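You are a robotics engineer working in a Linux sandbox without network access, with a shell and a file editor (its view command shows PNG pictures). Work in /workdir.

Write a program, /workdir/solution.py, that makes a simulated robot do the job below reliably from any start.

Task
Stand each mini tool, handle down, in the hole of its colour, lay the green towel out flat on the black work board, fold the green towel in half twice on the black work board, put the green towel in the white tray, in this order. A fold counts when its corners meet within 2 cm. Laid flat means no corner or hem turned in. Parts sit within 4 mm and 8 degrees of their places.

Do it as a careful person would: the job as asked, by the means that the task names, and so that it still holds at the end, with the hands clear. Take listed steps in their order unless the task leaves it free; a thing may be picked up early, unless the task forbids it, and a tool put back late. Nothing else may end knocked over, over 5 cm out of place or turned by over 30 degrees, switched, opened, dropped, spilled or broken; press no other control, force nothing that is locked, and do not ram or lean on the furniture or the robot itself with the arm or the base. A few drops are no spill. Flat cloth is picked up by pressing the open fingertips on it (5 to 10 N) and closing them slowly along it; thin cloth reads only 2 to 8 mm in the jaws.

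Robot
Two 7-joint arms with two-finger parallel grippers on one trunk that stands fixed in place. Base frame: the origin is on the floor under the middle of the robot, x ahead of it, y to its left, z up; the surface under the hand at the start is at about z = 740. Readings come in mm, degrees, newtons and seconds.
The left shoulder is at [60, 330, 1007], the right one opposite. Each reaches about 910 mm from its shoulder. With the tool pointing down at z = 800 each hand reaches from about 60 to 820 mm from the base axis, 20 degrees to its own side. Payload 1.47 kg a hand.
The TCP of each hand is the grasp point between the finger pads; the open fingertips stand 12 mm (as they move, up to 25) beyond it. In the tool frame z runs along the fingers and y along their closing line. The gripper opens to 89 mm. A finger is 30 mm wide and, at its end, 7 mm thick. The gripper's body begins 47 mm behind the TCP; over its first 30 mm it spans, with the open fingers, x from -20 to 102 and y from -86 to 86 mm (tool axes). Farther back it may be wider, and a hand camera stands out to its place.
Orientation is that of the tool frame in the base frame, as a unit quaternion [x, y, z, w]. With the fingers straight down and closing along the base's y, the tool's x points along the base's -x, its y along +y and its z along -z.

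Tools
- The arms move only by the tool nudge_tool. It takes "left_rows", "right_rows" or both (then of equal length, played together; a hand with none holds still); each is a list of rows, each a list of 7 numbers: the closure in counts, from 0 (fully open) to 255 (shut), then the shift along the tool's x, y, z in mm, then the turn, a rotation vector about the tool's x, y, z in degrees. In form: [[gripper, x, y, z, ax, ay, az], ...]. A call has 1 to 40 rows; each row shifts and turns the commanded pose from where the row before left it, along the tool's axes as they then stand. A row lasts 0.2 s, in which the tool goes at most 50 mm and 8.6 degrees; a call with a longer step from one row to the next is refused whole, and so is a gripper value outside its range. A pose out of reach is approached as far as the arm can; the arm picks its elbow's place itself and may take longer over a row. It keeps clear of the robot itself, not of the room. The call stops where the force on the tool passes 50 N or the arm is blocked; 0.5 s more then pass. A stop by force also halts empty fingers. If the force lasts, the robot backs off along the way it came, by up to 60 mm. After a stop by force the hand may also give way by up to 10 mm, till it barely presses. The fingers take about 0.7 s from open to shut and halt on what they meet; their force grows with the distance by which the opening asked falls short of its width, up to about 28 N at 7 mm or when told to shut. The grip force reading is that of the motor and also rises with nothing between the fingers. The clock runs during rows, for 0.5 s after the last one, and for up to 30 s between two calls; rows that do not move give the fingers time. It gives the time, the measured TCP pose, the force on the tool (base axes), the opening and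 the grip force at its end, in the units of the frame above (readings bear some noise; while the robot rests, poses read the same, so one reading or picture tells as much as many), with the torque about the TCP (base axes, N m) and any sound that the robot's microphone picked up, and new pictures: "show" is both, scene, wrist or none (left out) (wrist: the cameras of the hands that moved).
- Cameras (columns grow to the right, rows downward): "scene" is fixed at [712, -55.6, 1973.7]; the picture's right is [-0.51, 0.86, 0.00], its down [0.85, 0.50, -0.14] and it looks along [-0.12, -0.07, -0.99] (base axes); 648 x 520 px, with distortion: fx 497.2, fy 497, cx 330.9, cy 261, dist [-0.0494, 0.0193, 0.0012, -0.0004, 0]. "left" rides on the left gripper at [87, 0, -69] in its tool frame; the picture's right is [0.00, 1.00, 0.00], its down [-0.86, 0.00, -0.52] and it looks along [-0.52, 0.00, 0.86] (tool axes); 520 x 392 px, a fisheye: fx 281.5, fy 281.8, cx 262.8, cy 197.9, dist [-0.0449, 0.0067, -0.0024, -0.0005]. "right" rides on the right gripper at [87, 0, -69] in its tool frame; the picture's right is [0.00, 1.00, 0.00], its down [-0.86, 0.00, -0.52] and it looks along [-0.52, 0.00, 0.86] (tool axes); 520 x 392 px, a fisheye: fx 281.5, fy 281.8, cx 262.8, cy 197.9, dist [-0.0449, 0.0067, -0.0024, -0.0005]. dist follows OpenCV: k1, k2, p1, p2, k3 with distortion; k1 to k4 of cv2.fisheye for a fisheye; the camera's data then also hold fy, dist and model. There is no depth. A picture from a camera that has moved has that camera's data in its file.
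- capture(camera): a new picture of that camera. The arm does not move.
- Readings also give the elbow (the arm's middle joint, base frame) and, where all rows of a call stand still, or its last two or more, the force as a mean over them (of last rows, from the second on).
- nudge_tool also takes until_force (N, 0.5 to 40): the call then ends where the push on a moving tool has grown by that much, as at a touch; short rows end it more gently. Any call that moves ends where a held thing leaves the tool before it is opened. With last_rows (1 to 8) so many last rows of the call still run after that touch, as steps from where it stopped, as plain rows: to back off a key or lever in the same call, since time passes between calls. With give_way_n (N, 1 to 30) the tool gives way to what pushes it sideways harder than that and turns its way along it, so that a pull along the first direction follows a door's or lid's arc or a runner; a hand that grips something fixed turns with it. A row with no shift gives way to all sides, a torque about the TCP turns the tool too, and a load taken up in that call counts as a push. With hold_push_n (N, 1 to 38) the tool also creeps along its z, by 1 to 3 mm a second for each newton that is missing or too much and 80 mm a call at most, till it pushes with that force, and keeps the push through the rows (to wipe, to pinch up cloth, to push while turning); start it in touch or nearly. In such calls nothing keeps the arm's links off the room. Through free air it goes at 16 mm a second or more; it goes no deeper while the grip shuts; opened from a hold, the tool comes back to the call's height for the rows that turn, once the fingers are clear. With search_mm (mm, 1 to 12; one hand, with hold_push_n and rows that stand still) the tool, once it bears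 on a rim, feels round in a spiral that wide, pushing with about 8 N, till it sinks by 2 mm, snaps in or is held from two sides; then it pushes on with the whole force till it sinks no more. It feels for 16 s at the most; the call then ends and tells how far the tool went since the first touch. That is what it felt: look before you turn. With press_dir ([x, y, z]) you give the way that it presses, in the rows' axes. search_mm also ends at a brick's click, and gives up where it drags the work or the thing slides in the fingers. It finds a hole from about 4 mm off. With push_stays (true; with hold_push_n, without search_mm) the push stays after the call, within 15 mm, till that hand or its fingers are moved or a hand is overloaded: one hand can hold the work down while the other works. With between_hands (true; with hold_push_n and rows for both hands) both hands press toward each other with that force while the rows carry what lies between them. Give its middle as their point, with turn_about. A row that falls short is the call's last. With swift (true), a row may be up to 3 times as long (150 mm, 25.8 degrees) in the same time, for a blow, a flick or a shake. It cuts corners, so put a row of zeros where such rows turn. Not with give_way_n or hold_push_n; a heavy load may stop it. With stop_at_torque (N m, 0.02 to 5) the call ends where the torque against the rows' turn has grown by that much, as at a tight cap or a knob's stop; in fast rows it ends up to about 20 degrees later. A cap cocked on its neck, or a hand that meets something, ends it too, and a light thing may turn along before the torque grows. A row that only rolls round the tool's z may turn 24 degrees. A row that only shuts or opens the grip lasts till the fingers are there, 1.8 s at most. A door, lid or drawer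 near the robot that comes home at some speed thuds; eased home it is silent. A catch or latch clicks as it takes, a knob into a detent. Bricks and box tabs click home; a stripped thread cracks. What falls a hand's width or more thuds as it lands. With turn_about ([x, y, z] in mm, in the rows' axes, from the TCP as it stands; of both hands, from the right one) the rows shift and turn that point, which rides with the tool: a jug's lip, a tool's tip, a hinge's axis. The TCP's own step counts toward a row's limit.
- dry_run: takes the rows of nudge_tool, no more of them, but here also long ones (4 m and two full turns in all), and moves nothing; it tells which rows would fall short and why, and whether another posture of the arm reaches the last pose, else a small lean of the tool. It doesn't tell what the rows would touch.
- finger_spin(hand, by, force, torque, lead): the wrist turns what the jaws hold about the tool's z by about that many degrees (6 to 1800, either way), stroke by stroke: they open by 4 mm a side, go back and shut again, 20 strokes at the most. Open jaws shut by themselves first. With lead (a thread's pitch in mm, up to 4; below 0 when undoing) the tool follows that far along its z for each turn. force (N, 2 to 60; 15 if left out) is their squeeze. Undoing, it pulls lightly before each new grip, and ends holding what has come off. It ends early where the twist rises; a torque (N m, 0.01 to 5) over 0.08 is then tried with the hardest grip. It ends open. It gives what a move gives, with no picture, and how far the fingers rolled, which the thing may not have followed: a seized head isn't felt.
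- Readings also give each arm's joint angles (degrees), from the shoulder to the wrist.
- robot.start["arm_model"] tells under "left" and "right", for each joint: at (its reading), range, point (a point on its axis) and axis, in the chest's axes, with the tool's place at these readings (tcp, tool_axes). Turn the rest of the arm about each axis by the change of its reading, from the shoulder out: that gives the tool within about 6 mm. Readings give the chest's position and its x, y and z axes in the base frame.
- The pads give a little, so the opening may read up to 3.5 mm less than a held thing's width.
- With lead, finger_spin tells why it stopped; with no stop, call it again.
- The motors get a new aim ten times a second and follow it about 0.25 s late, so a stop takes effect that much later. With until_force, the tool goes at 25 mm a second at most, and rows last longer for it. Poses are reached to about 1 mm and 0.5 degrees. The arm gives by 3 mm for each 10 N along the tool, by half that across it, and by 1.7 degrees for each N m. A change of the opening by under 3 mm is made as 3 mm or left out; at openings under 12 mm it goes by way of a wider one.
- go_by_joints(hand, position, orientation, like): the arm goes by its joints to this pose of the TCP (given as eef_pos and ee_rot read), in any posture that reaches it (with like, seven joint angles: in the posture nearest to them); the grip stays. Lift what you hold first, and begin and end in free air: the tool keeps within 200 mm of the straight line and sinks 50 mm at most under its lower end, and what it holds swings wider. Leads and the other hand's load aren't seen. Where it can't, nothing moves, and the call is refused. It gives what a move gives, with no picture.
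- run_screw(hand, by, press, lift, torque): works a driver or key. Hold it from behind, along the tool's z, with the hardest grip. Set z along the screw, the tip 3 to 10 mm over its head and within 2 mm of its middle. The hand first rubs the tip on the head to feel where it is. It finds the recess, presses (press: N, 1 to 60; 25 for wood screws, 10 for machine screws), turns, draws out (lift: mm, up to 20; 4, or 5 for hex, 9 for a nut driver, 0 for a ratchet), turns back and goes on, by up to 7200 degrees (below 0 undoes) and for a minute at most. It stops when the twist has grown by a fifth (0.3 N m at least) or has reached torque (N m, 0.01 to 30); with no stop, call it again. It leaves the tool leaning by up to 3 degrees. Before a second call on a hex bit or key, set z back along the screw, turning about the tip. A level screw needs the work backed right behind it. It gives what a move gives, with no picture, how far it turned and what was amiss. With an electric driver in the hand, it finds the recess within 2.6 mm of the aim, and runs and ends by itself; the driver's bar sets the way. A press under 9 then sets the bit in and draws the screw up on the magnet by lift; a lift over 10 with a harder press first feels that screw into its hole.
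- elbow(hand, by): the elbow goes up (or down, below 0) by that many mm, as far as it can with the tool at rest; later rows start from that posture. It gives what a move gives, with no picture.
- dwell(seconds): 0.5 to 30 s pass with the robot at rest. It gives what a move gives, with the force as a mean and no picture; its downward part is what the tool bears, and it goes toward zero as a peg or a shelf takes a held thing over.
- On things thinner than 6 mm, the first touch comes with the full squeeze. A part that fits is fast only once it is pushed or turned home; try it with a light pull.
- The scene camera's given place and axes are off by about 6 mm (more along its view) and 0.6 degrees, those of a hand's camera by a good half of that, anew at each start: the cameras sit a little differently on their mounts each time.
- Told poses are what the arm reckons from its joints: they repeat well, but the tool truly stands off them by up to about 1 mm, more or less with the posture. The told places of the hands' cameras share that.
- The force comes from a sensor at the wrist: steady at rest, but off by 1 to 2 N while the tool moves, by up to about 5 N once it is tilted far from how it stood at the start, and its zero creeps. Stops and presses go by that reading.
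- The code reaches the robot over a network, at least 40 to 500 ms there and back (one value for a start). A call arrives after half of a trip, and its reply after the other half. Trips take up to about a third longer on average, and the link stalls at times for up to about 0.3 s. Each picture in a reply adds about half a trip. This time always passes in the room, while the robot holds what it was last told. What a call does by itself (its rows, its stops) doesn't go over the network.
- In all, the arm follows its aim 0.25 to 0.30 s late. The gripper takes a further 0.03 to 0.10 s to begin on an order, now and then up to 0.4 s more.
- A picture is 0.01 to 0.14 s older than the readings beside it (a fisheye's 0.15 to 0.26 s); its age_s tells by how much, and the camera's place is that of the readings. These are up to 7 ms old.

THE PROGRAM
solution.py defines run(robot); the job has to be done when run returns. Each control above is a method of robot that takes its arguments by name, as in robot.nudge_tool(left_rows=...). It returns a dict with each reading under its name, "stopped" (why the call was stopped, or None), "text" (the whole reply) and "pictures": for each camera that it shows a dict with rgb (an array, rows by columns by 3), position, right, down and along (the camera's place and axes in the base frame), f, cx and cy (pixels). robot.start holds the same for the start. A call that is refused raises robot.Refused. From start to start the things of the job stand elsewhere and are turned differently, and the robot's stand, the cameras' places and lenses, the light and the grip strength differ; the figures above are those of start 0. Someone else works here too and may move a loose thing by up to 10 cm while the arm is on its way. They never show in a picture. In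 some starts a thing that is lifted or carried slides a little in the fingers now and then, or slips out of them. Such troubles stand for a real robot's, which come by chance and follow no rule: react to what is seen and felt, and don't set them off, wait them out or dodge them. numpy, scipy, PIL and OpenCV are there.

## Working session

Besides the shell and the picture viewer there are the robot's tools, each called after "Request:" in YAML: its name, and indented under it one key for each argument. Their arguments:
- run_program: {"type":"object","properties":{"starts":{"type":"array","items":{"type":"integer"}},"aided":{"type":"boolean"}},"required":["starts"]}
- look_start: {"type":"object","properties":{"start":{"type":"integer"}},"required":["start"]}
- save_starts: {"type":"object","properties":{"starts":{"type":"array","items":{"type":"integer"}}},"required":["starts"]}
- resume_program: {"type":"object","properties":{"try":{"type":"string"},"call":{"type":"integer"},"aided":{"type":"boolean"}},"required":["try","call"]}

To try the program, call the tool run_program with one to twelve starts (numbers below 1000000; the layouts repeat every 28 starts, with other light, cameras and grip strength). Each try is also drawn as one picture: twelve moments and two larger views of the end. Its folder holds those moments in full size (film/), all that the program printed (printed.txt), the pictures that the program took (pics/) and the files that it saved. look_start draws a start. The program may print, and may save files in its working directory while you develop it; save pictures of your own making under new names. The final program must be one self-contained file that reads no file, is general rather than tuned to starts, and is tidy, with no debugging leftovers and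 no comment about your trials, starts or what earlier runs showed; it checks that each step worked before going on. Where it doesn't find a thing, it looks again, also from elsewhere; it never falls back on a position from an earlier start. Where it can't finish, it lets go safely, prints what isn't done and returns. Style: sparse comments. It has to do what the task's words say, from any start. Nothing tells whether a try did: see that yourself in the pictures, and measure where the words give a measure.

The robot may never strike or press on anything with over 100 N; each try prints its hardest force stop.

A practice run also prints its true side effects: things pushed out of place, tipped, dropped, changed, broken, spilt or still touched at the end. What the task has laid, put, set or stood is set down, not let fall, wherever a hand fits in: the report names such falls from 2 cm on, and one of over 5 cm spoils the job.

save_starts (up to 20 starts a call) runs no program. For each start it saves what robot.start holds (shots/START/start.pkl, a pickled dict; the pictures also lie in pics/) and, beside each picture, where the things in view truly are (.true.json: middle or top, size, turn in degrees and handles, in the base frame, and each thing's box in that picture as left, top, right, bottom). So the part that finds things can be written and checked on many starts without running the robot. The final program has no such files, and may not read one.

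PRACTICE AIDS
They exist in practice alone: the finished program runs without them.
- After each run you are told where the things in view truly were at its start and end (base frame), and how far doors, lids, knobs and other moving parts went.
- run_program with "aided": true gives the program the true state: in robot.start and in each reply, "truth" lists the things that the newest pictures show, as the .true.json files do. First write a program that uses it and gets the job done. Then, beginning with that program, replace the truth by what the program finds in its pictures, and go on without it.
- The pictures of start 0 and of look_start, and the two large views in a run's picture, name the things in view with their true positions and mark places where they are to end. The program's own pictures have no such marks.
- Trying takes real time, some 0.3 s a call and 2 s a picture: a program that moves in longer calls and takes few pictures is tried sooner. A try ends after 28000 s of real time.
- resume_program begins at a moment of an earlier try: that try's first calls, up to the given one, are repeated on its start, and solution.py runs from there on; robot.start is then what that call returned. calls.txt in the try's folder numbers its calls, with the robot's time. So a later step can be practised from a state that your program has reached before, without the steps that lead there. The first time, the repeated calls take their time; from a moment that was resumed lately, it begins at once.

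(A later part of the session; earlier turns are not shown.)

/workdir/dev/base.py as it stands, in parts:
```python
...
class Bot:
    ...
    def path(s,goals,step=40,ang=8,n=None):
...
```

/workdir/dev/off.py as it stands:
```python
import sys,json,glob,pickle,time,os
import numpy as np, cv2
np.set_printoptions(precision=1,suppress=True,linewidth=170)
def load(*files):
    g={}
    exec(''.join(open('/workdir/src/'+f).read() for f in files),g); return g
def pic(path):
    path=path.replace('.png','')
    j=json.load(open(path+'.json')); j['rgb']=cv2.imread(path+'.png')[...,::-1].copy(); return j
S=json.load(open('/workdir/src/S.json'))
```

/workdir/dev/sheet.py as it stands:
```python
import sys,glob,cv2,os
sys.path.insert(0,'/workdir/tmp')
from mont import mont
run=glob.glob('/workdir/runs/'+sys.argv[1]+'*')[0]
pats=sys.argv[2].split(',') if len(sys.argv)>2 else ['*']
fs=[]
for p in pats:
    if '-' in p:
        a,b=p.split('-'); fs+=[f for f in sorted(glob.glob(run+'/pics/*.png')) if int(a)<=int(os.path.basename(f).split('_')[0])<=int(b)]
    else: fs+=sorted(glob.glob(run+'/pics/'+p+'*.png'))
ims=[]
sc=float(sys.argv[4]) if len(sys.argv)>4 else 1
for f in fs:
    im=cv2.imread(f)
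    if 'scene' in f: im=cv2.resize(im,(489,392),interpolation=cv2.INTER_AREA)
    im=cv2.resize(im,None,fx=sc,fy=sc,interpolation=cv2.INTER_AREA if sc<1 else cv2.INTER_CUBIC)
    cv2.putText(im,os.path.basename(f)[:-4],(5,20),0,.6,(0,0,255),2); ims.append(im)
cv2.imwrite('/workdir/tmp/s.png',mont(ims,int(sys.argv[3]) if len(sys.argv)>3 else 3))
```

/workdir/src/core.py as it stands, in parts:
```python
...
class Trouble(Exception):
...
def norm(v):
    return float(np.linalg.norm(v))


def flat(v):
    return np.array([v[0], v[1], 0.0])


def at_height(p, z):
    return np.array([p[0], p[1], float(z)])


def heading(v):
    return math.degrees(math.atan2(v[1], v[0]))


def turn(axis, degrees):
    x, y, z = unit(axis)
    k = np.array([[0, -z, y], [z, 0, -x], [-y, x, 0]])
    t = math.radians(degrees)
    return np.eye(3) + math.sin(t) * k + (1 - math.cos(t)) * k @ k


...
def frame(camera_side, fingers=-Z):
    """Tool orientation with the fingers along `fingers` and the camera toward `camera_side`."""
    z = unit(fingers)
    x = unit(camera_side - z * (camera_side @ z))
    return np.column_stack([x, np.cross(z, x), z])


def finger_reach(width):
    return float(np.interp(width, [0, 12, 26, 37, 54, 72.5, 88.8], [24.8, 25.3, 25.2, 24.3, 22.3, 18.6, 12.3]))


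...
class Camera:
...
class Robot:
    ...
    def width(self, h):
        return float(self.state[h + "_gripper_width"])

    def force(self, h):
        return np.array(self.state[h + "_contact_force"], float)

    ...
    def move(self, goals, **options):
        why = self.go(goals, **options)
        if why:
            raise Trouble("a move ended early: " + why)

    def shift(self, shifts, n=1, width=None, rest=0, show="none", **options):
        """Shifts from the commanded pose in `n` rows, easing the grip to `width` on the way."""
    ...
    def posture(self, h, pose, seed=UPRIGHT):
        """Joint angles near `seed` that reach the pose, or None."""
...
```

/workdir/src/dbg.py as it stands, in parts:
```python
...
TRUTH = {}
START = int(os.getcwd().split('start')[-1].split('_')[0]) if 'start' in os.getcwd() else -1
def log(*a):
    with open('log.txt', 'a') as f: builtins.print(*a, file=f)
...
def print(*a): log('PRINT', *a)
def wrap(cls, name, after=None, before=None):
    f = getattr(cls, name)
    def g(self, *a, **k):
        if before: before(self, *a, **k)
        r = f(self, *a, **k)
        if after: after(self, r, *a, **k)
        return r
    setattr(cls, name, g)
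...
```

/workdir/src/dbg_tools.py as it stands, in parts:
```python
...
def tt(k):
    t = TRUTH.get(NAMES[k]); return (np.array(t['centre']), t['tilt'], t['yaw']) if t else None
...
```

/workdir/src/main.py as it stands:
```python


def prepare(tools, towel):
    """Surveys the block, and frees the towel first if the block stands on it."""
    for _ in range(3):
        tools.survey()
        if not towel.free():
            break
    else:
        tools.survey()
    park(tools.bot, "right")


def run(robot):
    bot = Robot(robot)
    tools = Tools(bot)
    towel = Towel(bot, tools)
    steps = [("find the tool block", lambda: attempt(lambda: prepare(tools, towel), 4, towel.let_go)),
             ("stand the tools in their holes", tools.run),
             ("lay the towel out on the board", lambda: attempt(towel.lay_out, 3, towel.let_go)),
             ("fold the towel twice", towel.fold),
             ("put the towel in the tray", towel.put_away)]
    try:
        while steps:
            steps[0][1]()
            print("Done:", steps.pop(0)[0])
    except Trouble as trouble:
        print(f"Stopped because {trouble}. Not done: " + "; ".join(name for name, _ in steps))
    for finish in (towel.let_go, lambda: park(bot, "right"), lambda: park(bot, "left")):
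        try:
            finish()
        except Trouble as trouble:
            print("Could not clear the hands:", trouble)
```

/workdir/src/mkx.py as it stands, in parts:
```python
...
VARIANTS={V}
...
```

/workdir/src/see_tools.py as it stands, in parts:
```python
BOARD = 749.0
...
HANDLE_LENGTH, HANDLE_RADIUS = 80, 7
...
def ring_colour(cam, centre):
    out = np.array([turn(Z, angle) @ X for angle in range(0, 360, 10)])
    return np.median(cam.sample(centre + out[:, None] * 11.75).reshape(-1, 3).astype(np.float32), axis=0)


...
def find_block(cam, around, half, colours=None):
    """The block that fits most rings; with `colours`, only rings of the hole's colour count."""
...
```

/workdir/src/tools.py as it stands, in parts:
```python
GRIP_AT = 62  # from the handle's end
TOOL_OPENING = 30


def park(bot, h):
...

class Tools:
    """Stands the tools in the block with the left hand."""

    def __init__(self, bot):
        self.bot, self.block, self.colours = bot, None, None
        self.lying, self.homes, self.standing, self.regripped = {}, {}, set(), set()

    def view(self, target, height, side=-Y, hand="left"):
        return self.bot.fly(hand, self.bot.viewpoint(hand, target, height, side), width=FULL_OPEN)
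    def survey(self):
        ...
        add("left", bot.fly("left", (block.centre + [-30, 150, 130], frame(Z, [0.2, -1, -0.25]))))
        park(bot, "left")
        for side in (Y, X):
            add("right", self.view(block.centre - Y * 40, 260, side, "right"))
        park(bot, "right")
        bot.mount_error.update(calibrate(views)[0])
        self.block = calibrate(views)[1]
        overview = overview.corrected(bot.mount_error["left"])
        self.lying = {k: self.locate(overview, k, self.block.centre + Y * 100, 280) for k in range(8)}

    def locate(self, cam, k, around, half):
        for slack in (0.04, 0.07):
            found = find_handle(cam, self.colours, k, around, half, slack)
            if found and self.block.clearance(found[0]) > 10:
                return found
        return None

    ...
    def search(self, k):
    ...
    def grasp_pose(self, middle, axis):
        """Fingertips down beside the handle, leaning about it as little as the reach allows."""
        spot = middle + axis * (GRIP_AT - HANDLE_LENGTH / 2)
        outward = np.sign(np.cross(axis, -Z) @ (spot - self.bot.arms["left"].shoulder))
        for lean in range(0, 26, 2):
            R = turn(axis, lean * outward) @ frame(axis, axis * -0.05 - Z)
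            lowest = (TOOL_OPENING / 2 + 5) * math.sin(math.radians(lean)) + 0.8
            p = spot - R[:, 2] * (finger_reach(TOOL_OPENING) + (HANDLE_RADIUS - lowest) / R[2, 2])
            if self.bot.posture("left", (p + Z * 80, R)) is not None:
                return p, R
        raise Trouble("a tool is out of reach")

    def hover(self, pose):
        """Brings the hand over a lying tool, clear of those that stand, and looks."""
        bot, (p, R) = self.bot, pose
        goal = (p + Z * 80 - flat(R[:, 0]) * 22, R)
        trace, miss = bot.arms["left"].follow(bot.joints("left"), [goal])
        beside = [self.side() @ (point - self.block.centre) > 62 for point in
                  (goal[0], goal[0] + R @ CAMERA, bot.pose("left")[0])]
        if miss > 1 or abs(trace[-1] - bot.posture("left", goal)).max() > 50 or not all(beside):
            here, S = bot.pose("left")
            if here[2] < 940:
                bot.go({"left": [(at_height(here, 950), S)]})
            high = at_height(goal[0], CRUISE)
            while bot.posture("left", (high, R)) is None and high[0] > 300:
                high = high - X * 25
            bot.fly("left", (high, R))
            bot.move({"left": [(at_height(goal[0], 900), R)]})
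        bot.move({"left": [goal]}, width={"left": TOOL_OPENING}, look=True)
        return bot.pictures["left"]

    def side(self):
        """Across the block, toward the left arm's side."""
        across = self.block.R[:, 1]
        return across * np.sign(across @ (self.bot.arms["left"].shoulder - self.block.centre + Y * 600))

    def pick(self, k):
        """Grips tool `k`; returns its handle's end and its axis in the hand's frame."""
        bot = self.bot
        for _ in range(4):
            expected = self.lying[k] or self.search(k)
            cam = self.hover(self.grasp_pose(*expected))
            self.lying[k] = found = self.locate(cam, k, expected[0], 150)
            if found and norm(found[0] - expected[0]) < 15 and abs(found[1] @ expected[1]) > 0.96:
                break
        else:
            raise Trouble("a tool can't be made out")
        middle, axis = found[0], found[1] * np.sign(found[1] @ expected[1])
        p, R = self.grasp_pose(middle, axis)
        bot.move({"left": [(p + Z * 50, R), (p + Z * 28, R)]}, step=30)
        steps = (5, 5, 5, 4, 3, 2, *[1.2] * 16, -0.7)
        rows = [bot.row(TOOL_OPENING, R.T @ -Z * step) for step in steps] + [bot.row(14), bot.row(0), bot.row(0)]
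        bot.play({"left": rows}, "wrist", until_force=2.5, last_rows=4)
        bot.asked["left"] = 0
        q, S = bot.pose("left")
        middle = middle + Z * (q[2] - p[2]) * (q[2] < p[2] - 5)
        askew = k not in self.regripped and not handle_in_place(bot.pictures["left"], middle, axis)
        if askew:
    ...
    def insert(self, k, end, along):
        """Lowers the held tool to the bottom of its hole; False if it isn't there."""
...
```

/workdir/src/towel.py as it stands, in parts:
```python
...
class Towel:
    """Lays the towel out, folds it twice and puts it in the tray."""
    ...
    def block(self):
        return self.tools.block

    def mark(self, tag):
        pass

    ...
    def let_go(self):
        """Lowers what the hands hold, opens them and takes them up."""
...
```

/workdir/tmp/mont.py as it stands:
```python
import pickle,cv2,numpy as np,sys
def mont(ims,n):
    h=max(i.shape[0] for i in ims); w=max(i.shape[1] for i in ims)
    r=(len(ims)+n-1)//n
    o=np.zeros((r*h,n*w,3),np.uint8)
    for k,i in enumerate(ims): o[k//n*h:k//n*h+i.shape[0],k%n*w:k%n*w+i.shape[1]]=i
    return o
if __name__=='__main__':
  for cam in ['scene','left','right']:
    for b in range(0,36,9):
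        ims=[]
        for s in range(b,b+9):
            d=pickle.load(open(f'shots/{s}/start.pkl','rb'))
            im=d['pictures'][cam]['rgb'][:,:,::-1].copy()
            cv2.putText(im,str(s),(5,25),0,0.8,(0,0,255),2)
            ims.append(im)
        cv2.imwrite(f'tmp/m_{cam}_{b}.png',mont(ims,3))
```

View /workdir/runs/054_start346/film.png

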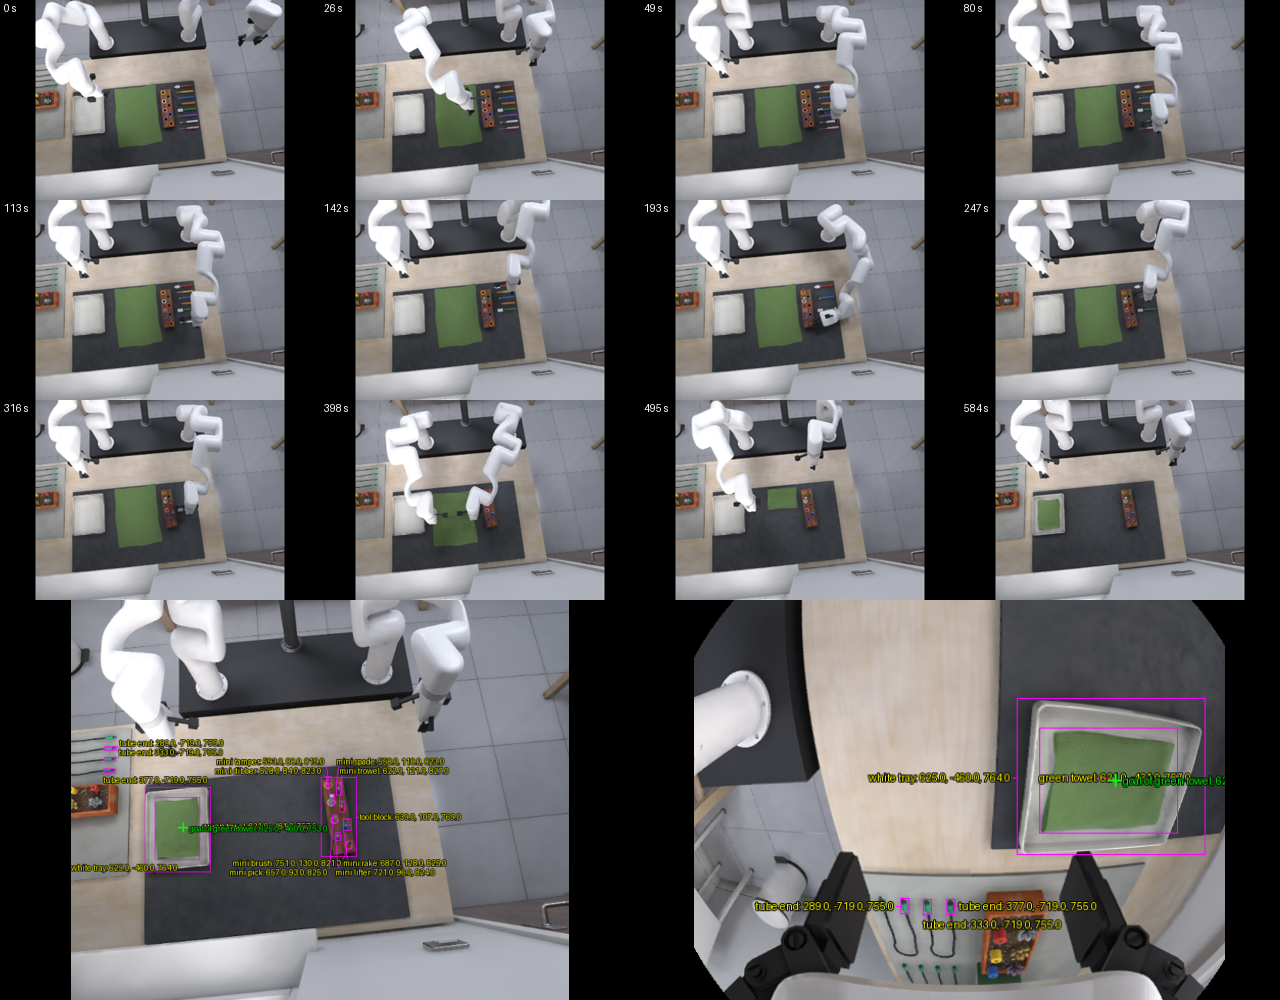

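```bash
cd /workdir; ls runs/054_start346/pics | grep left.png | tr '\n' ' '; python3 dev/sheet.py 054_start346 075-135 6 0.5
```

```text
000_left.png 003_left.png 004_left.png 005_left.png 007_left.png 009_left.png 023_left.png 026_left.png 028_left.png 036_left.png 037_left.png 040_left.png 042_left.png 050_left.png 051_left.png 054_left.png 056_left.png 064_left.png 065_left.png 068_left.png 069_left.png 076_left.png 077_left.png 080_left.png 081_left.png 089_left.png 090_left.png 092_left.png 094_left.png 099_left.png 103_left.png 108_left.png 114_left.png 115_left.png 117_left.png 119_left.png 125_left.png 126_left.png 128_left.png 129_left.png 134_left.png 135_left.png 137_left.png 139_left.png 143_left.png 148_left.png 152_left.png 158_left.png 168_left.png 174_left.png 198_left.png 207_left.png 208_left.png 232_left.png 251_left.png 
```

View /workdir/tmp/s.png

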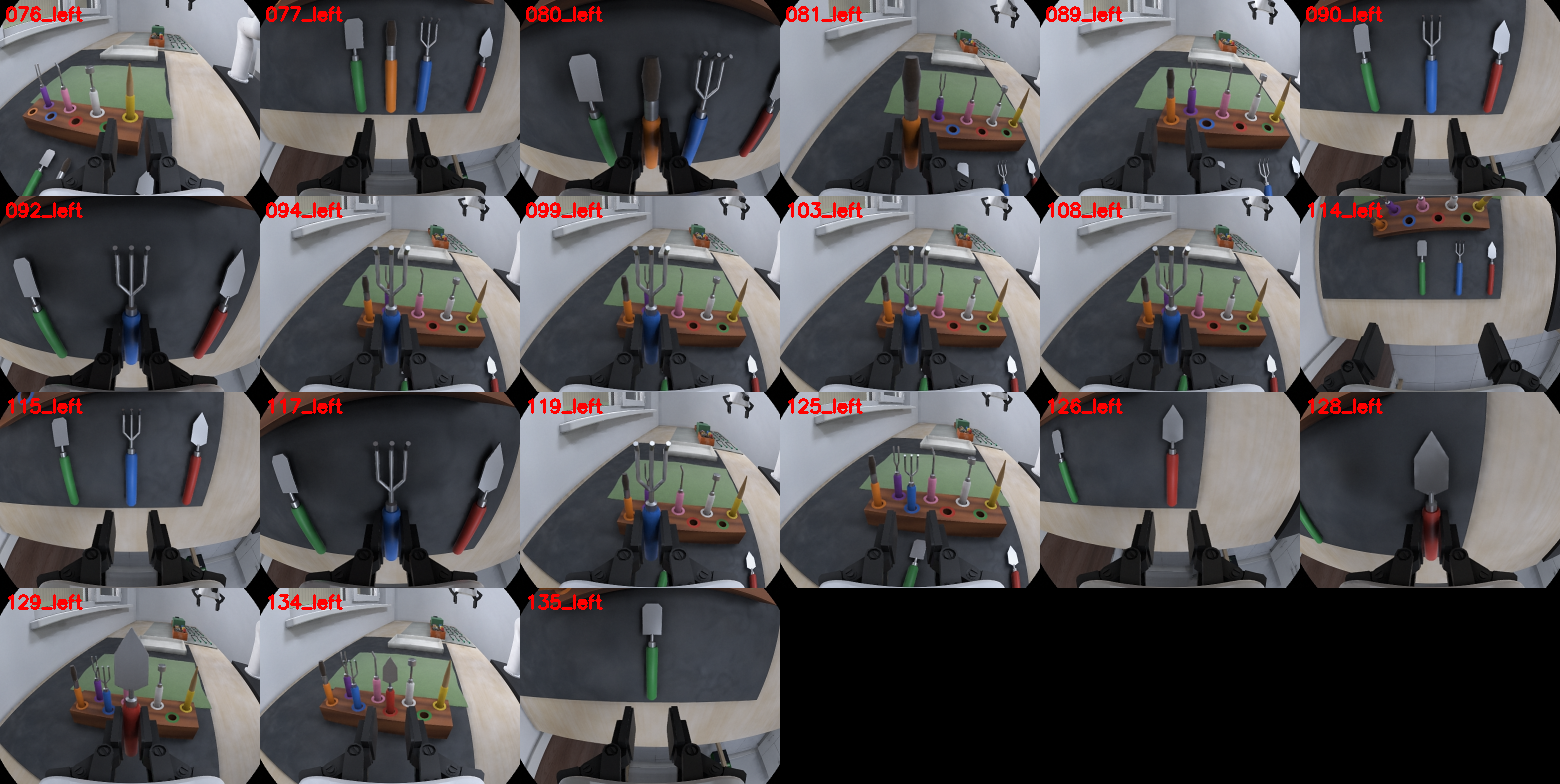

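```bash
cd /workdir; cat > dev/blk.py <<'E'
import sys,glob,os
sys.path.insert(0,'/workdir/dev')
from off import *
g=load('core.py','see_tools.py'); globals().update(g)
run=glob.glob('/workdir/runs/'+sys.argv[1])[0]; s=S[str(int(run.split('start')[1])%28)]
cs=np.array([640.,93+s,789.])
cols=None
for f in sorted(glob.glob(run+'/pics/*t.png')):
    n=int(os.path.basename(f)[:3])
    if n>int(sys.argv[2]): break
    cam=Camera(pic(f))
    b=find_block(cam,cs,260,cols)
    if b is None: continue
    if cols is None and n>3: cols=np.array([ring_colour(cam,h) for h in b.holes])
    print(os.path.basename(f)[:-4],(b.centre-cs)[:2],'%.1f'%heading(b.R[:,0]),len(b.rings),'cam',cam.pos.round())
E
python3 dev/blk.py 054_start346 150; sed -n 18,75p runs/054_start346/calls.txt | awk '{printf "%s:%s ",$1,$2}'; echo; python3 dev/blk.py 054_start349 130
```

```text
003_left [-0.5  5. ] 0.1 8 cam [ 600.  102. 1130.]
004_left [-0.5  5.2] 0.1 8 cam [ 640.  144. 1060.]
005_left [-3.2  4.2] 0.1 8 cam [ 639.  100. 1020.]
007_left [-0.6  4.2] 0.0 8 cam [ 600.  295. 1020.]
012_right [ 1.1 -2.8] 0.0 8 cam [ 639.   58. 1048.]
014_right [-1.9 -1.8] -0.1 8 cam [ 640.   58. 1049.]
028_left [1.1 5.2] 0.1 5 cam [705. 273. 981.]
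036_left [0.6 6.5] 0.3 6 cam [685. 265. 947.]
042_left [-1.2  3.9] 0.5 4 cam [635. 277. 981.]
050_left [-2.2  6.5] 0.3 6 cam [618. 267. 947.]
056_left [-4.   5.2] 0.4 4 cam [572. 274. 982.]
064_left [-4.5  6.1] 0.4 6 cam [553. 266. 950.]
069_left [-4.5  5. ] 0.4 6 cam [507. 272. 981.]
076_left [-5.1  6.2] 0.5 7 cam [489. 266. 950.]
081_left [0.7 6.9] 0.1 7 cam [731. 307. 982.]
089_left [0.3 7.4] 0.2 8 cam [712. 298. 948.]
094_left [0.3 6.5] 0.1 5 cam [670. 306. 982.]
099_left [0.5 9.8] 1.4 5 cam [668. 307. 981.]
103_left [ 0.7 13.5] 2.6 5 cam [665. 310. 979.]
108_left [ 0.8 17.7] 4.0 5 cam [661. 315. 980.]
114_left [ 0.1 17.2] 3.9 8 cam [ 638.  216. 1090.]
119_left [ 0.7 17.3] 3.9 5 cam [659. 318. 982.]
125_left [-0.7 18.5] 4.1 8 cam [641. 310. 950.]
129_left [-0.6 17.3] 4.0 5 cam [590. 315. 982.]
134_left [-0.8 17.1] 4.1 7 cam [573. 306. 967.]
139_left [-1.7 16.5] 4.2 4 cam [528. 310. 982.]
143_left [-3.3 17.8] 3.7 3 cam [526. 309. 979.]
148_left [-3.6 19. ] 3.8 6 cam [508. 301. 950.]
18:55.5 19:59.4 20:61.2 21:64.2 22:65.7 23:72.1 24:73.5 25:75.8 26:79.9 27:81.6 28:86.4 29:90.3 30:92.1 31:95.0 32:96.4 33:105.0 34:106.7 35:108.9 36:112.8 37:114.2 38:119.1 39:123.1 40:124.8 41:127.4 42:128.8 43:134.2 44:135.7 45:137.9 46:141.8 47:143.4 48:148.3 49:152.2 50:154.0 51:157.4 52:160.7 53:162.1 54:164.4 55:168.3 56:169.7 57:174.5 58:178.4 59:180.2 60:183.0 61:184.4 62:193.4 63:194.9 64:197.2 65:201.0 66:202.5 67:207.4 68:211.3 69:213.1 70:216.2 71:219.5 72:222.2 73:224.0 74:227.1 75:230.4 
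003_left [ 0.8 -3. ] -0.5 8 cam [ 599.   99. 1129.]
004_left [ 0.3 -2.5] -0.5 8 cam [ 640.  134. 1059.]
005_left [ 0.2 -0.4] -0.6 7 cam [ 640.   90. 1020.]
007_left [ 2.1 -3.5] -0.4 8 cam [ 600.  285. 1020.]
012_right [-0.1  0.6] -0.1 8 cam [ 640.   51. 1049.]
013_right [ 0.3 -0.1] -0.1 8 cam [ 640.   50. 1049.]
027_left [ 1.7 -3.7] -0.3 5 cam [704. 266. 981.]
033_left [ 1.7 -4.2] -0.4 6 cam [687. 261. 956.]
039_left [ 2.3 -4.2] -0.4 4 cam [640. 270. 981.]
045_left [ 2.3 -4.7] -0.4 6 cam [622. 264. 956.]
051_left [ 3.9 -4.3] -0.4 4 cam [576. 267. 981.]
057_left [ 3.4 -4.7] -0.5 6 cam [558. 261. 957.]
062_left [ 4.7 -5.1] -0.5 5 cam [515. 267. 983.]
068_left [ 4.6 -5.6] -0.5 6 cam [495. 261. 955.]
073_left [ 1.8 -3.2] -0.3 7 cam [738. 299. 982.]
081_left [ 1.9 -3.9] -0.5 8 cam [720. 293. 955.]
086_left [ 1.8 -3.9] -0.4 5 cam [674. 298. 981.]
094_left [ 2.3 -4.2] -0.4 8 cam [656. 295. 955.]
097_left [ 0.1 -2.3] -0.7 7 cam [ 640.  200. 1089.]
102_left [ 2.  -3.7] -0.4 4 cam [612. 300. 981.]
108_left [ 2.3 -4.5] -0.5 7 cam [592. 293. 955.]
113_left [ 3.3 -4.5] -0.5 3 cam [548. 299. 983.]
121_left [-1.   2.5] -1.9 6 cam [524. 307. 954.]
129_left [-1.6  5. ] -1.9 4 cam [ 690. -112.  961.]
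```

```bash
cd /workdir; cat src/x21.py; cat dev/rep.py; for d in $(ls -d runs/0[2-5]*/ ); do if [ -f $d/log.txt ] && grep -q "inhand" $d/log.txt; then echo "$d n=$(grep -c stood $d/log.txt) push=$(grep -c '   push' $d/log.txt) search=$(grep -c '   search' $d/log.txt) $(grep survey $d/log.txt | tail -1 | sed 's/.*survey t [0-9.]* //; s/err.*//')"; fi; done | tail -70
```

```text
V = dict(pl=13, pr=13, dx=4, lay=((0.92, 0.98), (0.68, 0.82), (0.31, 0.44), (0.02, 0.12), (-0.08, 0)), tools=1)
_run0, _trun = run, Tools.run
def run(robot):
    V.update(VARIANTS[START]); log(VARIANTS[START])
    if not V['tools']: Tools.run = lambda s: None
    _run0(robot)
import sys,glob,re
for d in sorted(glob.glob('/workdir/runs/%s_start*'%sys.argv[1]),key=lambda d:int(d.split('start')[1])):
    out=[]
    for l in open(d+'/log.txt'):
        l=l.strip()
        if l.startswith('{'): out.append(re.sub(r"[' {}]",'',l))
        elif l.startswith('GAP1'): out.append('F1 '+re.sub(r'[ .]+',' ',l[11:]).replace(', ',',').replace(' ]',']'))
        elif l.startswith(('GAP2','GAP3','ready')):
            m=re.search(r'MAX (\d+) rel (\[\[.*?\]\])',l); r=eval(m[2]); rest=re.findall(r'\[([\d. ]+)\]',l[m.end():])
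            out.append('%s %s %s'%({'GAP2':'F2','GAP3':'END','read':'rdy'}[l[:4]],m[1],' '.join('%d,%d'%tuple(p[:2]) for p in r) if l[0]=='G' else '')+(' L'+'/'.join(rest).replace('.','') if l.startswith('GAP') else '')+(' t'+l.split(' t ')[1].split()[0] if l.startswith('GAP3') else ''))
        elif l.startswith('PRINT Done'): pass
        elif l.startswith(('raised','closed')):
            w=[x for x in re.findall(r' w([\d.]+)',l) if float(x)<20]; g=[int(x) for x,y in zip(re.findall(r' g(\d+)',l),re.findall(r' w([\d.]+)',l)) if float(y)<7]; out.append(l[0]+'/'.join(w)+('!g%d'%min(g) if g and min(g)<15 else ''))
        elif l.startswith('TENS') and len(sys.argv)>2: out.append('T'+'/'.join(eval(l[5:])))
        elif l.startswith('TRIAL'): out.append(l[6:])
        elif l.startswith('lip'): out.append(l.split(' t ')[0])
        elif re.search(r'stopped|Error|Trouble|Refused|PRINT|SHORT|MOVED|CHK',l): out.append(re.sub(r' t [\d.]+ true.*','',l)[:int(sys.argv[2]) if len(sys.argv)>2 else 110])
    print(d.split('start')[1],'; '.join(out))
runs/037_start140/ n=8 push=0 search=0 [639.1  94.6 789. ] -0.07 true [640.0, 94.0, 769.0] 0.0 
runs/037_start143/ n=8 push=0 search=0 [640.1  44.  789. ] -0.03 true [640.0, 43.0, 769.0] 0.0 
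runs/037_start145/ n=8 push=0 search=0 [639.2 192.8 789. ] -0.08 true [640.0, 193.0, 769.0] 0.0 
runs/037_start147/ n=8 push=0 search=0 [643.6 110.8 789. ] 7.59 true [644.0, 110.0, 769.0] 8.0 
runs/037_start148/ n=8 push=0 search=0 [640.1  92.9 789. ] 0.37 true [641.0, 93.0, 769.0] 0.0 
runs/037_start149/ n=8 push=0 search=0 [639.4  96.2 789. ] 0.73 true [640.0, 96.0, 769.0] 1.0 
runs/037_start152/ n=8 push=0 search=0 [640.4  -6.9 789. ] 0.15 true [640.0, -7.0, 769.0] 0.0 
runs/037_start154/ n=8 push=0 search=0 [637.9  -9.9 789. ] -2.14 true [638.0, -10.0, 769.0] -2.0 
runs/037_start162/ n=8 push=0 search=0 [639.6  93.4 789. ] 0.20 true [640.0, 94.0, 769.0] 0.0 
runs/037_start164/ n=8 push=0 search=0 [640.3 144.2 789. ] -0.20 true [640.0, 144.0, 769.0] 0.0 
runs/037_start166/ n=8 push=0 search=0 [639.4  -6.1 789. ] -0.07 true [640.0, -7.0, 769.0] 0.0 
runs/037_start167/ n=8 push=0 search=0 [638.3 145.7 789. ] 0.33 true [639.0, 146.0, 769.0] 1.0 
runs/038_start169/ n=7 push=7 search=0 [640.5  93.9 789. ] -0.10 true [640.0, 93.0, 769.0] 0.0 
runs/038_start173/ n=7 push=7 search=0 [639.9 192.7 789. ] 0.02 true [640.0, 193.0, 769.0] 0.0 
runs/038_start185/ n=8 push=9 search=0 [640.5  93.8 789. ] -0.02 true [640.0, 93.0, 769.0] 0.0 
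runs/038_start188/ n=8 push=9 search=0 [639.7  93.  789. ] -0.10 true [640.0, 93.0, 769.0] 0.0 
runs/049_start302/ n=8 push=8 search=0 [640.1  91.8 789. ] 0.16 true [640.0, 92.0, 769.0] 0.0 
runs/049_start303/ n=8 push=8 search=0 [640.6  93.6 789. ] -0.26 true [640.0, 93.0, 769.0] 0.0 
runs/049_start306/ n=8 push=10 search=1 [639.4  -7.5 789. ] -0.47 true [640.0, -7.0, 769.0] 0.0 
runs/049_start307/ n=8 push=8 search=0 [640.6 145.4 789. ] 0.62 true [641.0, 146.0, 769.0] 1.0 
runs/049_start310/ n=8 push=8 search=0 [639.3  92.1 789. ] 0.27 true [640.0, 93.0, 769.0] 0.0 
runs/049_start311/ n=8 push=11 search=0 [641.   44.8 789. ] -0.28 true [640.0, 43.0, 769.0] 0.0 
```

```bash
cd /workdir/src; python3 - <<'E'
s=open('tools.py').read()
s=s.replace('''TOOL_OPENING = 30
''','''TOOL_OPENING = 30
SLANT = 45  # of the fingers that fetch a far tool
''')
s=s.replace('''        self.lying, self.homes, self.standing, self.regripped = {}, {}, set(), set()
''','''        self.lying, self.places, self.homes, self.standing, self.regripped = {}, {}, {}, set(), set()
''')
s=s.replace('''Y * 100, 280) for k in range(8)}
''','''Y * 100, 280) for k in range(8)}
        self.places = {k: found for k, found in self.lying.items() if found}
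''')
s=s.replace('''        """Fingertips down beside the handle, leaning about it as little as the reach allows."""
        spot = middle + axis * (GRIP_AT - HANDLE_LENGTH / 2)
''','''        """Fingertips down beside the handle, leaning about it as little as the reach allows; None if it is too far."""
        spot = grip_spot(middle, axis)
''')
s=s.replace('range(0, 26, 2)','range(0, 20, 2)')
s=s.replace('''                return p, R
        raise Trouble("a tool is out of reach")
''','''                return p, R
        return None

    def slant_pose(self, spot, toward):
        """Fingers that slant `toward` a spot with their lower edge on it; None if out of reach or not clear."""
        R = frame(toward) @ turn(Y, SLANT)
        p = at_height(spot, BOARD + 1) - R @ [-15, 0, finger_reach(2 * HANDLE_RADIUS)]
        for k, height in itertools.product(self.standing, range(-40, 110, 10)):
            x, y, z = R.T @ (self.block.holes[k] + Z * height - p)
            if -50 < x < 120 and abs(y) < 100 and z < -35:
                return None
        return None if self.bot.posture("left", (p + Z * 30, R)) is None else (p, R)

    def fetch_pose(self, middle, axis):
        """Slanting fingers, turned across the handle as little as the reach allows, and that turn."""
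        spot = grip_spot(middle, axis)
        outward = spot - self.bot.arms["left"].shoulder
        for line, twist in itertools.product((axis, -axis), range(0, 60, 10)):
            pose = self.slant_pose(spot, turn(Z, twist * np.sign(np.cross(line, outward)[2])) @ line)
            if pose:
                return pose, twist
        raise Trouble("a tool is out of reach")

    def free_place(self, k):
        """The pose that lays a fetched tool down where it, or one that now stands, has lain."""
        places = [place for j, place in self.places.items() if j == k or j in self.standing]
        for middle, axis in sorted(places, key=lambda place: place[0][0]):
            pose = self.slant_pose(grip_spot(middle, axis), axis * -np.sign(axis @ self.side()))
            if pose:
                return pose
        raise Trouble("there is no room to bring a tool nearer")

    def fetch(self, k):
        """Brings a tool that lies too far out nearer; the closing jaws turn it into line."""
        bot, (middle, axis) = self.bot, self.lying[k]
        (p, R), twist = self.fetch_pose(middle, axis)
        q, S = self.free_place(k)
        opening = TOOL_OPENING + twist * 0.8
        cam = self.hover((p - flat(R[:, 2]) * 120, R), opening)
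        self.lying[k] = found = self.locate(cam, k, middle, 150)
        if not found or norm(found[0] - middle) > 15 or abs(found[1] @ axis) < 0.96:
            return
        p = p + flat(found[0] - middle)
        bot.move({"left": [(p + Z * 45 - flat(R[:, 2]) * 15, R), (p + Z * 20, R)]}, step=30)
        bot.shift({"left": -Z * 36}, 20, until_force=2.5)
        bot.shift({"left": Z * 1.5 - R[:, 2] * (finger_reach(2 * HANDLE_RADIUS) - finger_reach(opening))})
        bot.shift({"left": 0 * Z}, 8, width=0, rest=2)
        self.lying[k] = None
        if 12 < bot.width("left") < 17:
            here = bot.pose("left")[0]
            self.mark('fetch held')
            bot.move({"left": [(here + Z * 25, R), (here + Z * 50 - flat(R[:, 2]) * 30, R), (q + Z * 50, S), (q + Z * 15, S)]},
                     step=25, degrees=6)
            bot.shift({"left": -Z * 20}, 12, until_force=2.5)
        self.let_go()
''')
s=s.replace('''    def hover(self, pose):''','''    def hover(self, pose, opening=TOOL_OPENING):''')
s=s.replace('''width={"left": TOOL_OPENING}, look=True)
        return''','''width={"left": opening}, look=True)
        return''')
s=s.replace('''        for _ in range(4):
            expected = self.lying[k] or self.search(k)
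            cam = self.hover(self.grasp_pose(*expected))
            self.lying[k] = found = self.locate(cam, k, expected[0], 150)
            if found and norm(found[0] - expected[0]) < 15 and abs(found[1] @ expected[1]) > 0.96:
                break
        else:
            raise Trouble("a tool can't be made out")
        middle, axis = found[0], found[1] * np.sign(found[1] @ expected[1])
        p, R = self.grasp_pose(middle, axis)
''','''        middle, axis, (p, R) = self.approach(k)
''')
s=s.replace('''    def pick(self, k):''','''    def sighted(self, k, cam):
        """Looks for the tool anew; True if it still lies where it was seen before."""
        middle, axis = self.lying[k]
        self.lying[k] = found = self.locate(cam, k, middle, 150)
        if not found or norm(found[0] - middle) > 15 or abs(found[1] @ axis) < 0.96:
            return False
        self.lying[k] = found[0], found[1] * np.sign(found[1] @ axis)
        return True

    def approach(self, k):
        """Brings the hand over tool `k`; returns its handle's middle, its axis and the pose that grips it."""
        for _ in range(6):
            self.lying[k] = self.lying[k] or self.search(k)
            pose = self.grasp_pose(*self.lying[k])
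            if not pose:
                self.fetch(k)
            elif self.sighted(k, self.hover(pose)):
                pose = self.grasp_pose(*self.lying[k])
                if pose:
                    return *self.lying[k], pose
        raise Trouble("a tool can't be made out")

    def pick(self, k):''')
s=s.replace('''        cam = self.hover((p - flat(R[:, 2]) * 120, R), opening)
        self.lying[k] = found = self.locate(cam, k, middle, 150)
        if not found or norm(found[0] - middle) > 15 or abs(found[1] @ axis) < 0.96:
            return
        p = p + flat(found[0] - middle)
''','''        if not self.sighted(k, self.hover((p - flat(R[:, 2]) * 120, R), opening)):
            return
        p = p + flat(self.lying[k][0] - middle)
''')
s=s.replace('''class Tools:''','''def grip_spot(middle, axis):
    return middle + axis * (GRIP_AT - HANDLE_LENGTH / 2)


class Tools:''')
open('tools.py','w').write(s)
E
cat > x24.py <<'E'

V = dict(tools=1)
def _ins_b(s, k, end, along): s._k = (k, end)
def _ins(s, r, k, end, along):
    p, R = s.bot.pose('left')
    log('   INS', k, r, 'off', (p + R @ end - s.block.holes[k]), 'F', s.bot.force('left'))
wrap(Tools, 'insert', _ins)
wrap(Tools, 'fetch', lambda s, r, k: log('  FETCHED', k, tt(k), s.bot.state['t']), lambda s, k: log('  FETCH', k, s.lying[k], tt(k), s.bot.state['t']))
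wrap(Tools, 'run', lambda s, r: log('BLOCK', TRUTH.get('tool block', {}).get('centre'), TRUTH.get('tool block', {}).get('yaw')))
def run(robot):
    V.update(VARIANTS[START]); log(VARIANTS[START])
    bot = Robot(robot); tools = Tools(bot); towel = Towel(bot, tools)
    prepare(tools, towel); tools.run()
E
echo '{"346":{},"349":{},"352":{},"353":{},"354":{},"306":{}}' > v.json
python3 mkx.py v.json core.py dbg.py see_tools.py tools.py dbg_tools.py see_towel.py towel.py dbg_towel.py main.py x24.py; grep -n "park\|tools\." towel.py | head -30
```

```text
built [346, 349, 352, 353, 354, 306]
45:        return self.tools.block
127:        self.tools.lift_block()
131:            self.tools.lower_block()
164:                park(self.bot, "left")
```

Request:
run_program:
  starts: [346,349,352,353,354,306]
  aided: true

```text
start 346: the program ran to its end; ended at 282 s after 95 calls; force stops 0; side effects: none; picture: runs/055_start346/film.png
truly, at the start (base frame, mm): mini trowel middle [485.0, 230.0, 756.0], turned 179.0 degrees; mini dibber middle [529.0, 234.0, 756.0], turned 179.0 degrees; mini rake middle [573.0, 232.0, 758.0], turned 179.0 degrees; mini brush middle [617.0, 236.0, 756.0], turned 178.0 degrees; mini spade middle [661.0, 234.0, 756.0], turned 179.0 degrees; mini lifter middle [705.0, 233.0, 756.0], turned 179.0 degrees; mini tamper middle [749.0, 238.0, 756.0], turned 179.0 degrees; mini pick middle [793.0, 232.0, 756.0], turned 180.0 degrees; green towel middle [663.0, -121.0, 750.0], its own corners [[440.0, 25.0, 750.0], [454.0, -275.0, 752.0], [876.0, -260.0, 750.0], [863.0, 40.0, 750.0]], 100% lying open; black work board top [725.0, -135.0, 749.0], turned -90.0 degrees; tray top [625.0, -460.0, 753.0], turned -90.0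 degrees; white tray middle [625.0, -460.0, 764.0], turned -90.0 degrees; black work board middle [725.0, -135.0, 744.0], turned -90.0 degrees
truly, at the end (base frame, mm): mini trowel middle [623.0, 114.0, 827.0], turned -78.0 degrees; mini dibber middle [527.0, 80.0, 823.0], turned -75.0 degrees; mini rake middle [687.0, 116.0, 825.0], turned -77.0 degrees; mini brush middle [752.0, 116.0, 821.0], turned -75.0 degrees; mini spade middle [559.0, 113.0, 823.0], turned -77.0 degrees; mini lifter middle [720.0, 84.0, 824.0], turned -78.0 degrees; mini tamper middle [591.0, 82.0, 819.0], turned -73.0 degrees; mini pick middle [656.0, 82.0, 825.0], turned -77.0 degrees; green towel middle [663.0, -121.0, 750.0], its own corners [[440.0, 25.0, 750.0], [454.0, -275.0, 752.0], [876.0, -260.0, 750.0], [863.0, 40.0, 750.0]], 100% lying open; black work board top [725.0, -135.0, 749.0], turned -90.0 degrees; tray top [625.0, -460.0, 753.0], turned -90.0 degrees; white tray middle [625.0, -460.0, 764.0], turned -90.0 degrees; tube end middle [377.0, -719.0, 755.0], turned 37.0 degrees; tube end middle [333.0, -719.0, 755.0], turned 48.0 degrees; tube end middle [289.0, -719.0, 755.0], turned 37.0 degrees; tool block middle [639.0, 98.0, 769.0], turned 1.0 degrees
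truly, parts that move: light switch rocker turns from -7 (shut) to 7 (open) degrees: 7 at the start, 7 to 7 on the way, 7 at the end

start 349: the program ran to its end; ended at 267 s after 88 calls; force stops 0; side effects: none; picture: runs/055_start349/film.png
truly, at the start (base frame, mm): mini trowel middle [485.0, 230.0, 756.0], turned 179.0 degrees; mini dibber middle [529.0, 234.0, 756.0], turned 179.0 degrees; mini rake middle [573.0, 232.0, 758.0], turned 179.0 degrees; mini brush middle [617.0, 236.0, 756.0], turned 178.0 degrees; mini spade middle [661.0, 234.0, 756.0], turned 179.0 degrees; mini lifter middle [705.0, 233.0, 756.0], turned 179.0 degrees; mini tamper middle [749.0, 238.0, 756.0], turned 179.0 degrees; mini pick middle [793.0, 232.0, 756.0], turned 180.0 degrees; green towel middle [654.0, -160.0, 750.0], its own corners [[422.0, -30.0, 744.0], [456.0, -328.0, 752.0], [876.0, -284.0, 750.0], [842.0, 14.0, 750.0]], 100% lying open; black work board top [725.0, -135.0, 749.0], turned -90.0 degrees; tray top [625.0, -460.0, 753.0], turned -90.0 degrees
truly, at the end (base frame, mm): mini trowel middle [621.0, 111.0, 827.0], turned -82.0 degrees; mini dibber middle [525.0, 82.0, 823.0], turned -83.0 degrees; mini rake middle [684.0, 112.0, 825.0], turned -81.0 degrees; mini brush middle [749.0, 109.0, 821.0], turned -83.0 degrees; mini spade middle [557.0, 112.0, 823.0], turned -83.0 degrees; mini lifter middle [717.0, 78.0, 824.0], turned -82.0 degrees; mini tamper middle [588.0, 80.0, 819.0], turned -82.0 degrees; mini pick middle [652.0, 79.0, 825.0], turned -88.0 degrees; green towel middle [654.0, -160.0, 750.0], its own corners [[422.0, -30.0, 744.0], [456.0, -328.0, 752.0], [876.0, -284.0, 750.0], [842.0, 14.0, 750.0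]], 100% lying open; black work board top [725.0, -135.0, 749.0], turned -90.0 degrees; tray top [625.0, -460.0, 753.0], turned -90.0 degrees; white tray middle [625.0, -460.0, 764.0], turned -90.0 degrees; tube end middle [377.0, -719.0, 755.0], turned 37.0 degrees; tube end middle [333.0, -719.0, 755.0], turned 48.0 degrees; tube end middle [289.0, -719.0, 755.0], turned 37.0 degrees; tool block middle [637.0, 96.0, 769.0], turned -1.0 degrees
truly, parts that move: light switch rocker turns from -7 (shut) to 7 (open) degrees: 7 at the start, 7 to 7 on the way, 7 at the end

start 352: the program ran to its end; ended at 250 s after 85 calls; force stops 0; side effects: none; picture: runs/055_start352/film.png
truly, at the start (base frame, mm): mini trowel middle [485.0, 130.0, 756.0], turned 179.0 degrees; mini dibber middle [529.0, 134.0, 756.0], turned 179.0 degrees; mini rake middle [573.0, 132.0, 758.0], turned 179.0 degrees; mini brush middle [617.0, 136.0, 756.0], turned 178.0 degrees; mini spade middle [661.0, 133.0, 756.0], turned 179.0 degrees; mini lifter middle [705.0, 133.0, 756.0], turned 179.0 degrees; mini tamper middle [749.0, 137.0, 756.0], turned 179.0 degrees; mini pick middle [793.0, 132.0, 756.0], turned 180.0 degrees; green towel middle [664.0, -220.0, 750.0], its own corners [[437.0, -80.0, 750.0], [459.0, -380.0, 752.0], [881.0, -354.0, 750.0], [859.0, -54.0, 750.0]], 100% lying open; black work board top [725.0, -235.0, 749.0], turned -90.0 degrees; tray top [625.0, -560.0, 753.0], turned -90.0 degrees; black work board middle [725.0, -235.0, 744.0], turned -90.0 degrees; tool block middle [640.0, -7.0, 769.0], turned 0.0 degrees; white tray middle [625.0, -560.0, 764.0], turned -90.0 degrees
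truly, at the end (base frame, mm): mini trowel middle [623.0, 10.0, 827.0], turned -80.0 degrees; mini dibber middle [527.0, -21.0, 823.0], turned -80.0 degrees; mini rake middle [687.0, 12.0, 825.0], turned -80.0 degrees; mini brush middle [752.0, 10.0, 821.0], turned -79.0 degrees; mini spade middle [560.0, 11.0, 823.0], turned -79.0 degrees; mini lifter middle [719.0, -22.0, 824.0], turned -81.0 degrees; mini tamper middle [591.0, -21.0, 819.0], turned -80.0 degrees; mini pick middle [656.0, -23.0, 825.0], turned -85.0 degrees; green towel middle [664.0, -220.0, 750.0], its own corners [[437.0, -80.0, 750.0], [459.0, -380.0, 752.0], [881.0, -354.0, 750.0], [859.0, -54.0, 750.0]], 100% lying open; black work board top [725.0, -235.0, 749.0], turned -90.0 degrees; tray top [625.0, -560.0, 753.0], turned -90.0 degrees; white tray middle [625.0, -560.0, 764.0], turned -90.0 degrees
truly, parts that move: light switch rocker turns from -7 (shut) to 7 (open) degrees: 7 at the start, 7 to 7 on the way, 7 at the end

start 353: the program ran to its end; ended at 264 s after 83 calls; force stops 0; side effects: none; picture: runs/055_start353/film.png
truly, at the start (base frame, mm): mini trowel middle [485.0, 230.0, 756.0], turned 179.0 degrees; mini dibber middle [529.0, 234.0, 756.0], turned 179.0 degrees; mini rake middle [573.0, 232.0, 758.0], turned 179.0 degrees; mini brush middle [617.0, 236.0, 756.0], turned 178.0 degrees; mini spade middle [661.0, 233.0, 756.0], turned 179.0 degrees; mini lifter middle [705.0, 233.0, 756.0], turned 179.0 degrees; mini tamper middle [749.0, 237.0, 756.0], turned 179.0 degrees; mini pick middle [793.0, 232.0, 756.0], turned 180.0 degrees; green towel middle [630.0, -114.0, 749.0], its own corners [[417.0, 43.0, 741.0], [414.0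, -256.0, 744.0], [835.0, -265.0, 750.0], [838.0, 36.0, 750.0]], 100% lying open; black work board top [725.0, -135.0, 749.0], turned -90.0 degrees; tray top [625.0, -460.0, 753.0], turned -90.0 degrees
truly, at the end (base frame, mm): mini trowel middle [624.0, 109.0, 827.0], turned -82.0 degrees; mini dibber middle [527.0, 77.0, 823.0], turned -80.0 degrees; mini rake middle [689.0, 110.0, 825.0], turned -80.0 degrees; mini brush middle [751.0, 108.0, 821.0], turned -80.0 degrees; mini spade middle [559.0, 109.0, 823.0], turned -80.0 degrees; mini lifter middle [720.0, 76.0, 824.0], turned -81.0 degrees; mini tamper middle [591.0, 76.0, 819.0], turned -80.0 degrees; mini pick middle [656.0, 77.0, 825.0], turned -87.0 degrees; green towel middle [630.0, -114.0, 749.0], its own corners [[417.0, 43.0, 741.0], [414.0, -256.0, 744.0], [835.0, -265.0, 750.0], [838.0, 36.0, 750.0]], 100% lying open; black work board top [725.0, -135.0, 749.0], turned -90.0 degrees; tray top [625.0, -460.0, 753.0], turned -90.0 degrees; white tray middle [625.0, -460.0, 764.0], turned -90.0 degrees; tube end middle [377.0, -719.0, 755.0], turned 37.0 degrees; tube end middle [333.0, -719.0, 755.0], turned 48.0 degrees; tube end middle [289.0, -719.0, 755.0], turned 37.0 degrees
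truly, parts that move: light switch rocker turns from -7 (shut) to 7 (open) degrees: 7 at the start, 7 to 7 on the way, 7 at the end

start 354: the program ran to its end; ended at 248 s after 83 calls; force stops 0; side effects: none; picture: runs/055_start354/film.png
truly, at the start (base frame, mm): mini trowel middle [485.0, 230.0, 756.0], turned 179.0 degrees; mini dibber middle [529.0, 234.0, 756.0], turned 179.0 degrees; mini rake middle [573.0, 232.0, 758.0], turned 179.0 degrees; mini brush middle [617.0, 236.0, 756.0], turned 178.0 degrees; mini spade middle [661.0, 234.0, 756.0], turned 179.0 degrees; mini lifter middle [705.0, 233.0, 756.0], turned 179.0 degrees; mini tamper middle [749.0, 238.0, 756.0], turned 179.0 degrees; mini pick middle [793.0, 232.0, 756.0], turned 180.0 degrees; green towel middle [703.0, -131.0, 750.0], its own corners [[490.0, 29.0, 750.0], [484.0, -271.0, 752.0], [906.0, -284.0, 750.0], [913.0, 16.0, 750.0]], 100% lying open; black work board top [725.0, -135.0, 749.0], turned -90.0 degrees; tray top [625.0, -460.0, 753.0], turned -90.0 degrees
truly, at the end (base frame, mm): mini trowel middle [624.0, 109.0, 827.0], turned -80.0 degrees; mini dibber middle [527.0, 77.0, 823.0], turned -80.0 degrees; mini rake middle [688.0, 111.0, 825.0], turned -80.0 degrees; mini brush middle [751.0, 109.0, 821.0], turned -80.0 degrees; mini spade middle [559.0, 109.0, 823.0], turned -80.0 degrees; mini lifter middle [719.0, 77.0, 824.0], turned -80.0 degrees; mini tamper middle [591.0, 77.0, 819.0], turned -78.0 degrees; mini pick middle [656.0, 78.0, 825.0], turned -90.0 degrees; green towel middle [703.0, -131.0, 750.0], its own corners [[490.0, 29.0, 750.0], [484.0, -271.0, 752.0], [906.0, -284.0, 750.0], [913.0, 16.0, 750.0]],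 100% lying open; black work board top [725.0, -135.0, 749.0], turned -90.0 degrees; tray top [625.0, -460.0, 753.0], turned -90.0 degrees; white tray middle [625.0, -460.0, 764.0], turned -90.0 degrees; tube end middle [377.0, -719.0, 755.0], turned 37.0 degrees; tube end middle [333.0, -719.0, 755.0], turned 48.0 degrees; tube end middle [289.0, -719.0, 755.0], turned 37.0 degrees
truly, parts that move: light switch rocker turns from -7 (shut) to 7 (open) degrees: 7 at the start, 7 to 7 on the way, 7 at the end

start 306: the program ran to its end; ended at 271 s after 90 calls; force stops 0; side effects: none; picture: runs/055_start306/film.png
truly, at the start (base frame, mm): mini trowel middle [485.0, 130.0, 756.0], turned 179.0 degrees; mini dibber middle [529.0, 134.0, 756.0], turned 179.0 degrees; mini rake middle [573.0, 132.0, 758.0], turned 179.0 degrees; mini brush middle [617.0, 136.0, 756.0], turned 178.0 degrees; mini spade middle [661.0, 134.0, 756.0], turned 179.0 degrees; mini lifter middle [705.0, 133.0, 756.0], turned 179.0 degrees; mini tamper middle [749.0, 138.0, 756.0], turned 179.0 degrees; mini pick middle [793.0, 132.0, 756.0], turned 180.0 degrees; green towel middle [659.0, -216.0, 750.0], its own corners [[454.0, -46.0, 750.0], [434.0, -346.0, 752.0], [855.0, -378.0, 750.0], [875.0, -79.0, 750.0]], 100% lying open; black work board top [725.0, -235.0, 749.0], turned -90.0 degrees; tray top [625.0, -560.0, 753.0], turned -90.0 degrees; tool block middle [640.0, -7.0, 769.0], turned 0.0 degrees; black work board middle [725.0, -235.0, 744.0], turned -90.0 degrees
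truly, at the end (base frame, mm): mini trowel middle [619.0, 18.0, 827.0], turned -80.0 degrees; mini dibber middle [525.0, -18.0, 823.0], turned -81.0 degrees; mini rake middle [684.0, 20.0, 825.0], turned -79.0 degrees; mini brush middle [748.0, 19.0, 821.0], turned -79.0 degrees; mini spade middle [556.0, 16.0, 823.0], turned -79.0 degrees; mini lifter middle [716.0, -13.0, 824.0], turned -80.0 degrees; mini tamper middle [589.0, -16.0, 819.0], turned -83.0 degrees; mini pick middle [652.0, -14.0, 825.0], turned -91.0 degrees; green towel middle [659.0, -216.0, 750.0], its own corners [[454.0, -46.0, 750.0], [434.0, -346.0, 752.0], [855.0, -378.0, 750.0], [875.0, -79.0, 750.0]], 100% lying open; black work board top [725.0, -235.0, 749.0], turned -90.0 degrees; tray top [625.0, -560.0, 753.0], turned -90.0 degrees; white tray middle [625.0, -560.0, 764.0], turned -90.0 degrees
truly, parts that move: light switch rocker turns from -7 (shut) to 7 (open) degrees: 7 at the start, 7 to 7 on the way, 7 at the end
```

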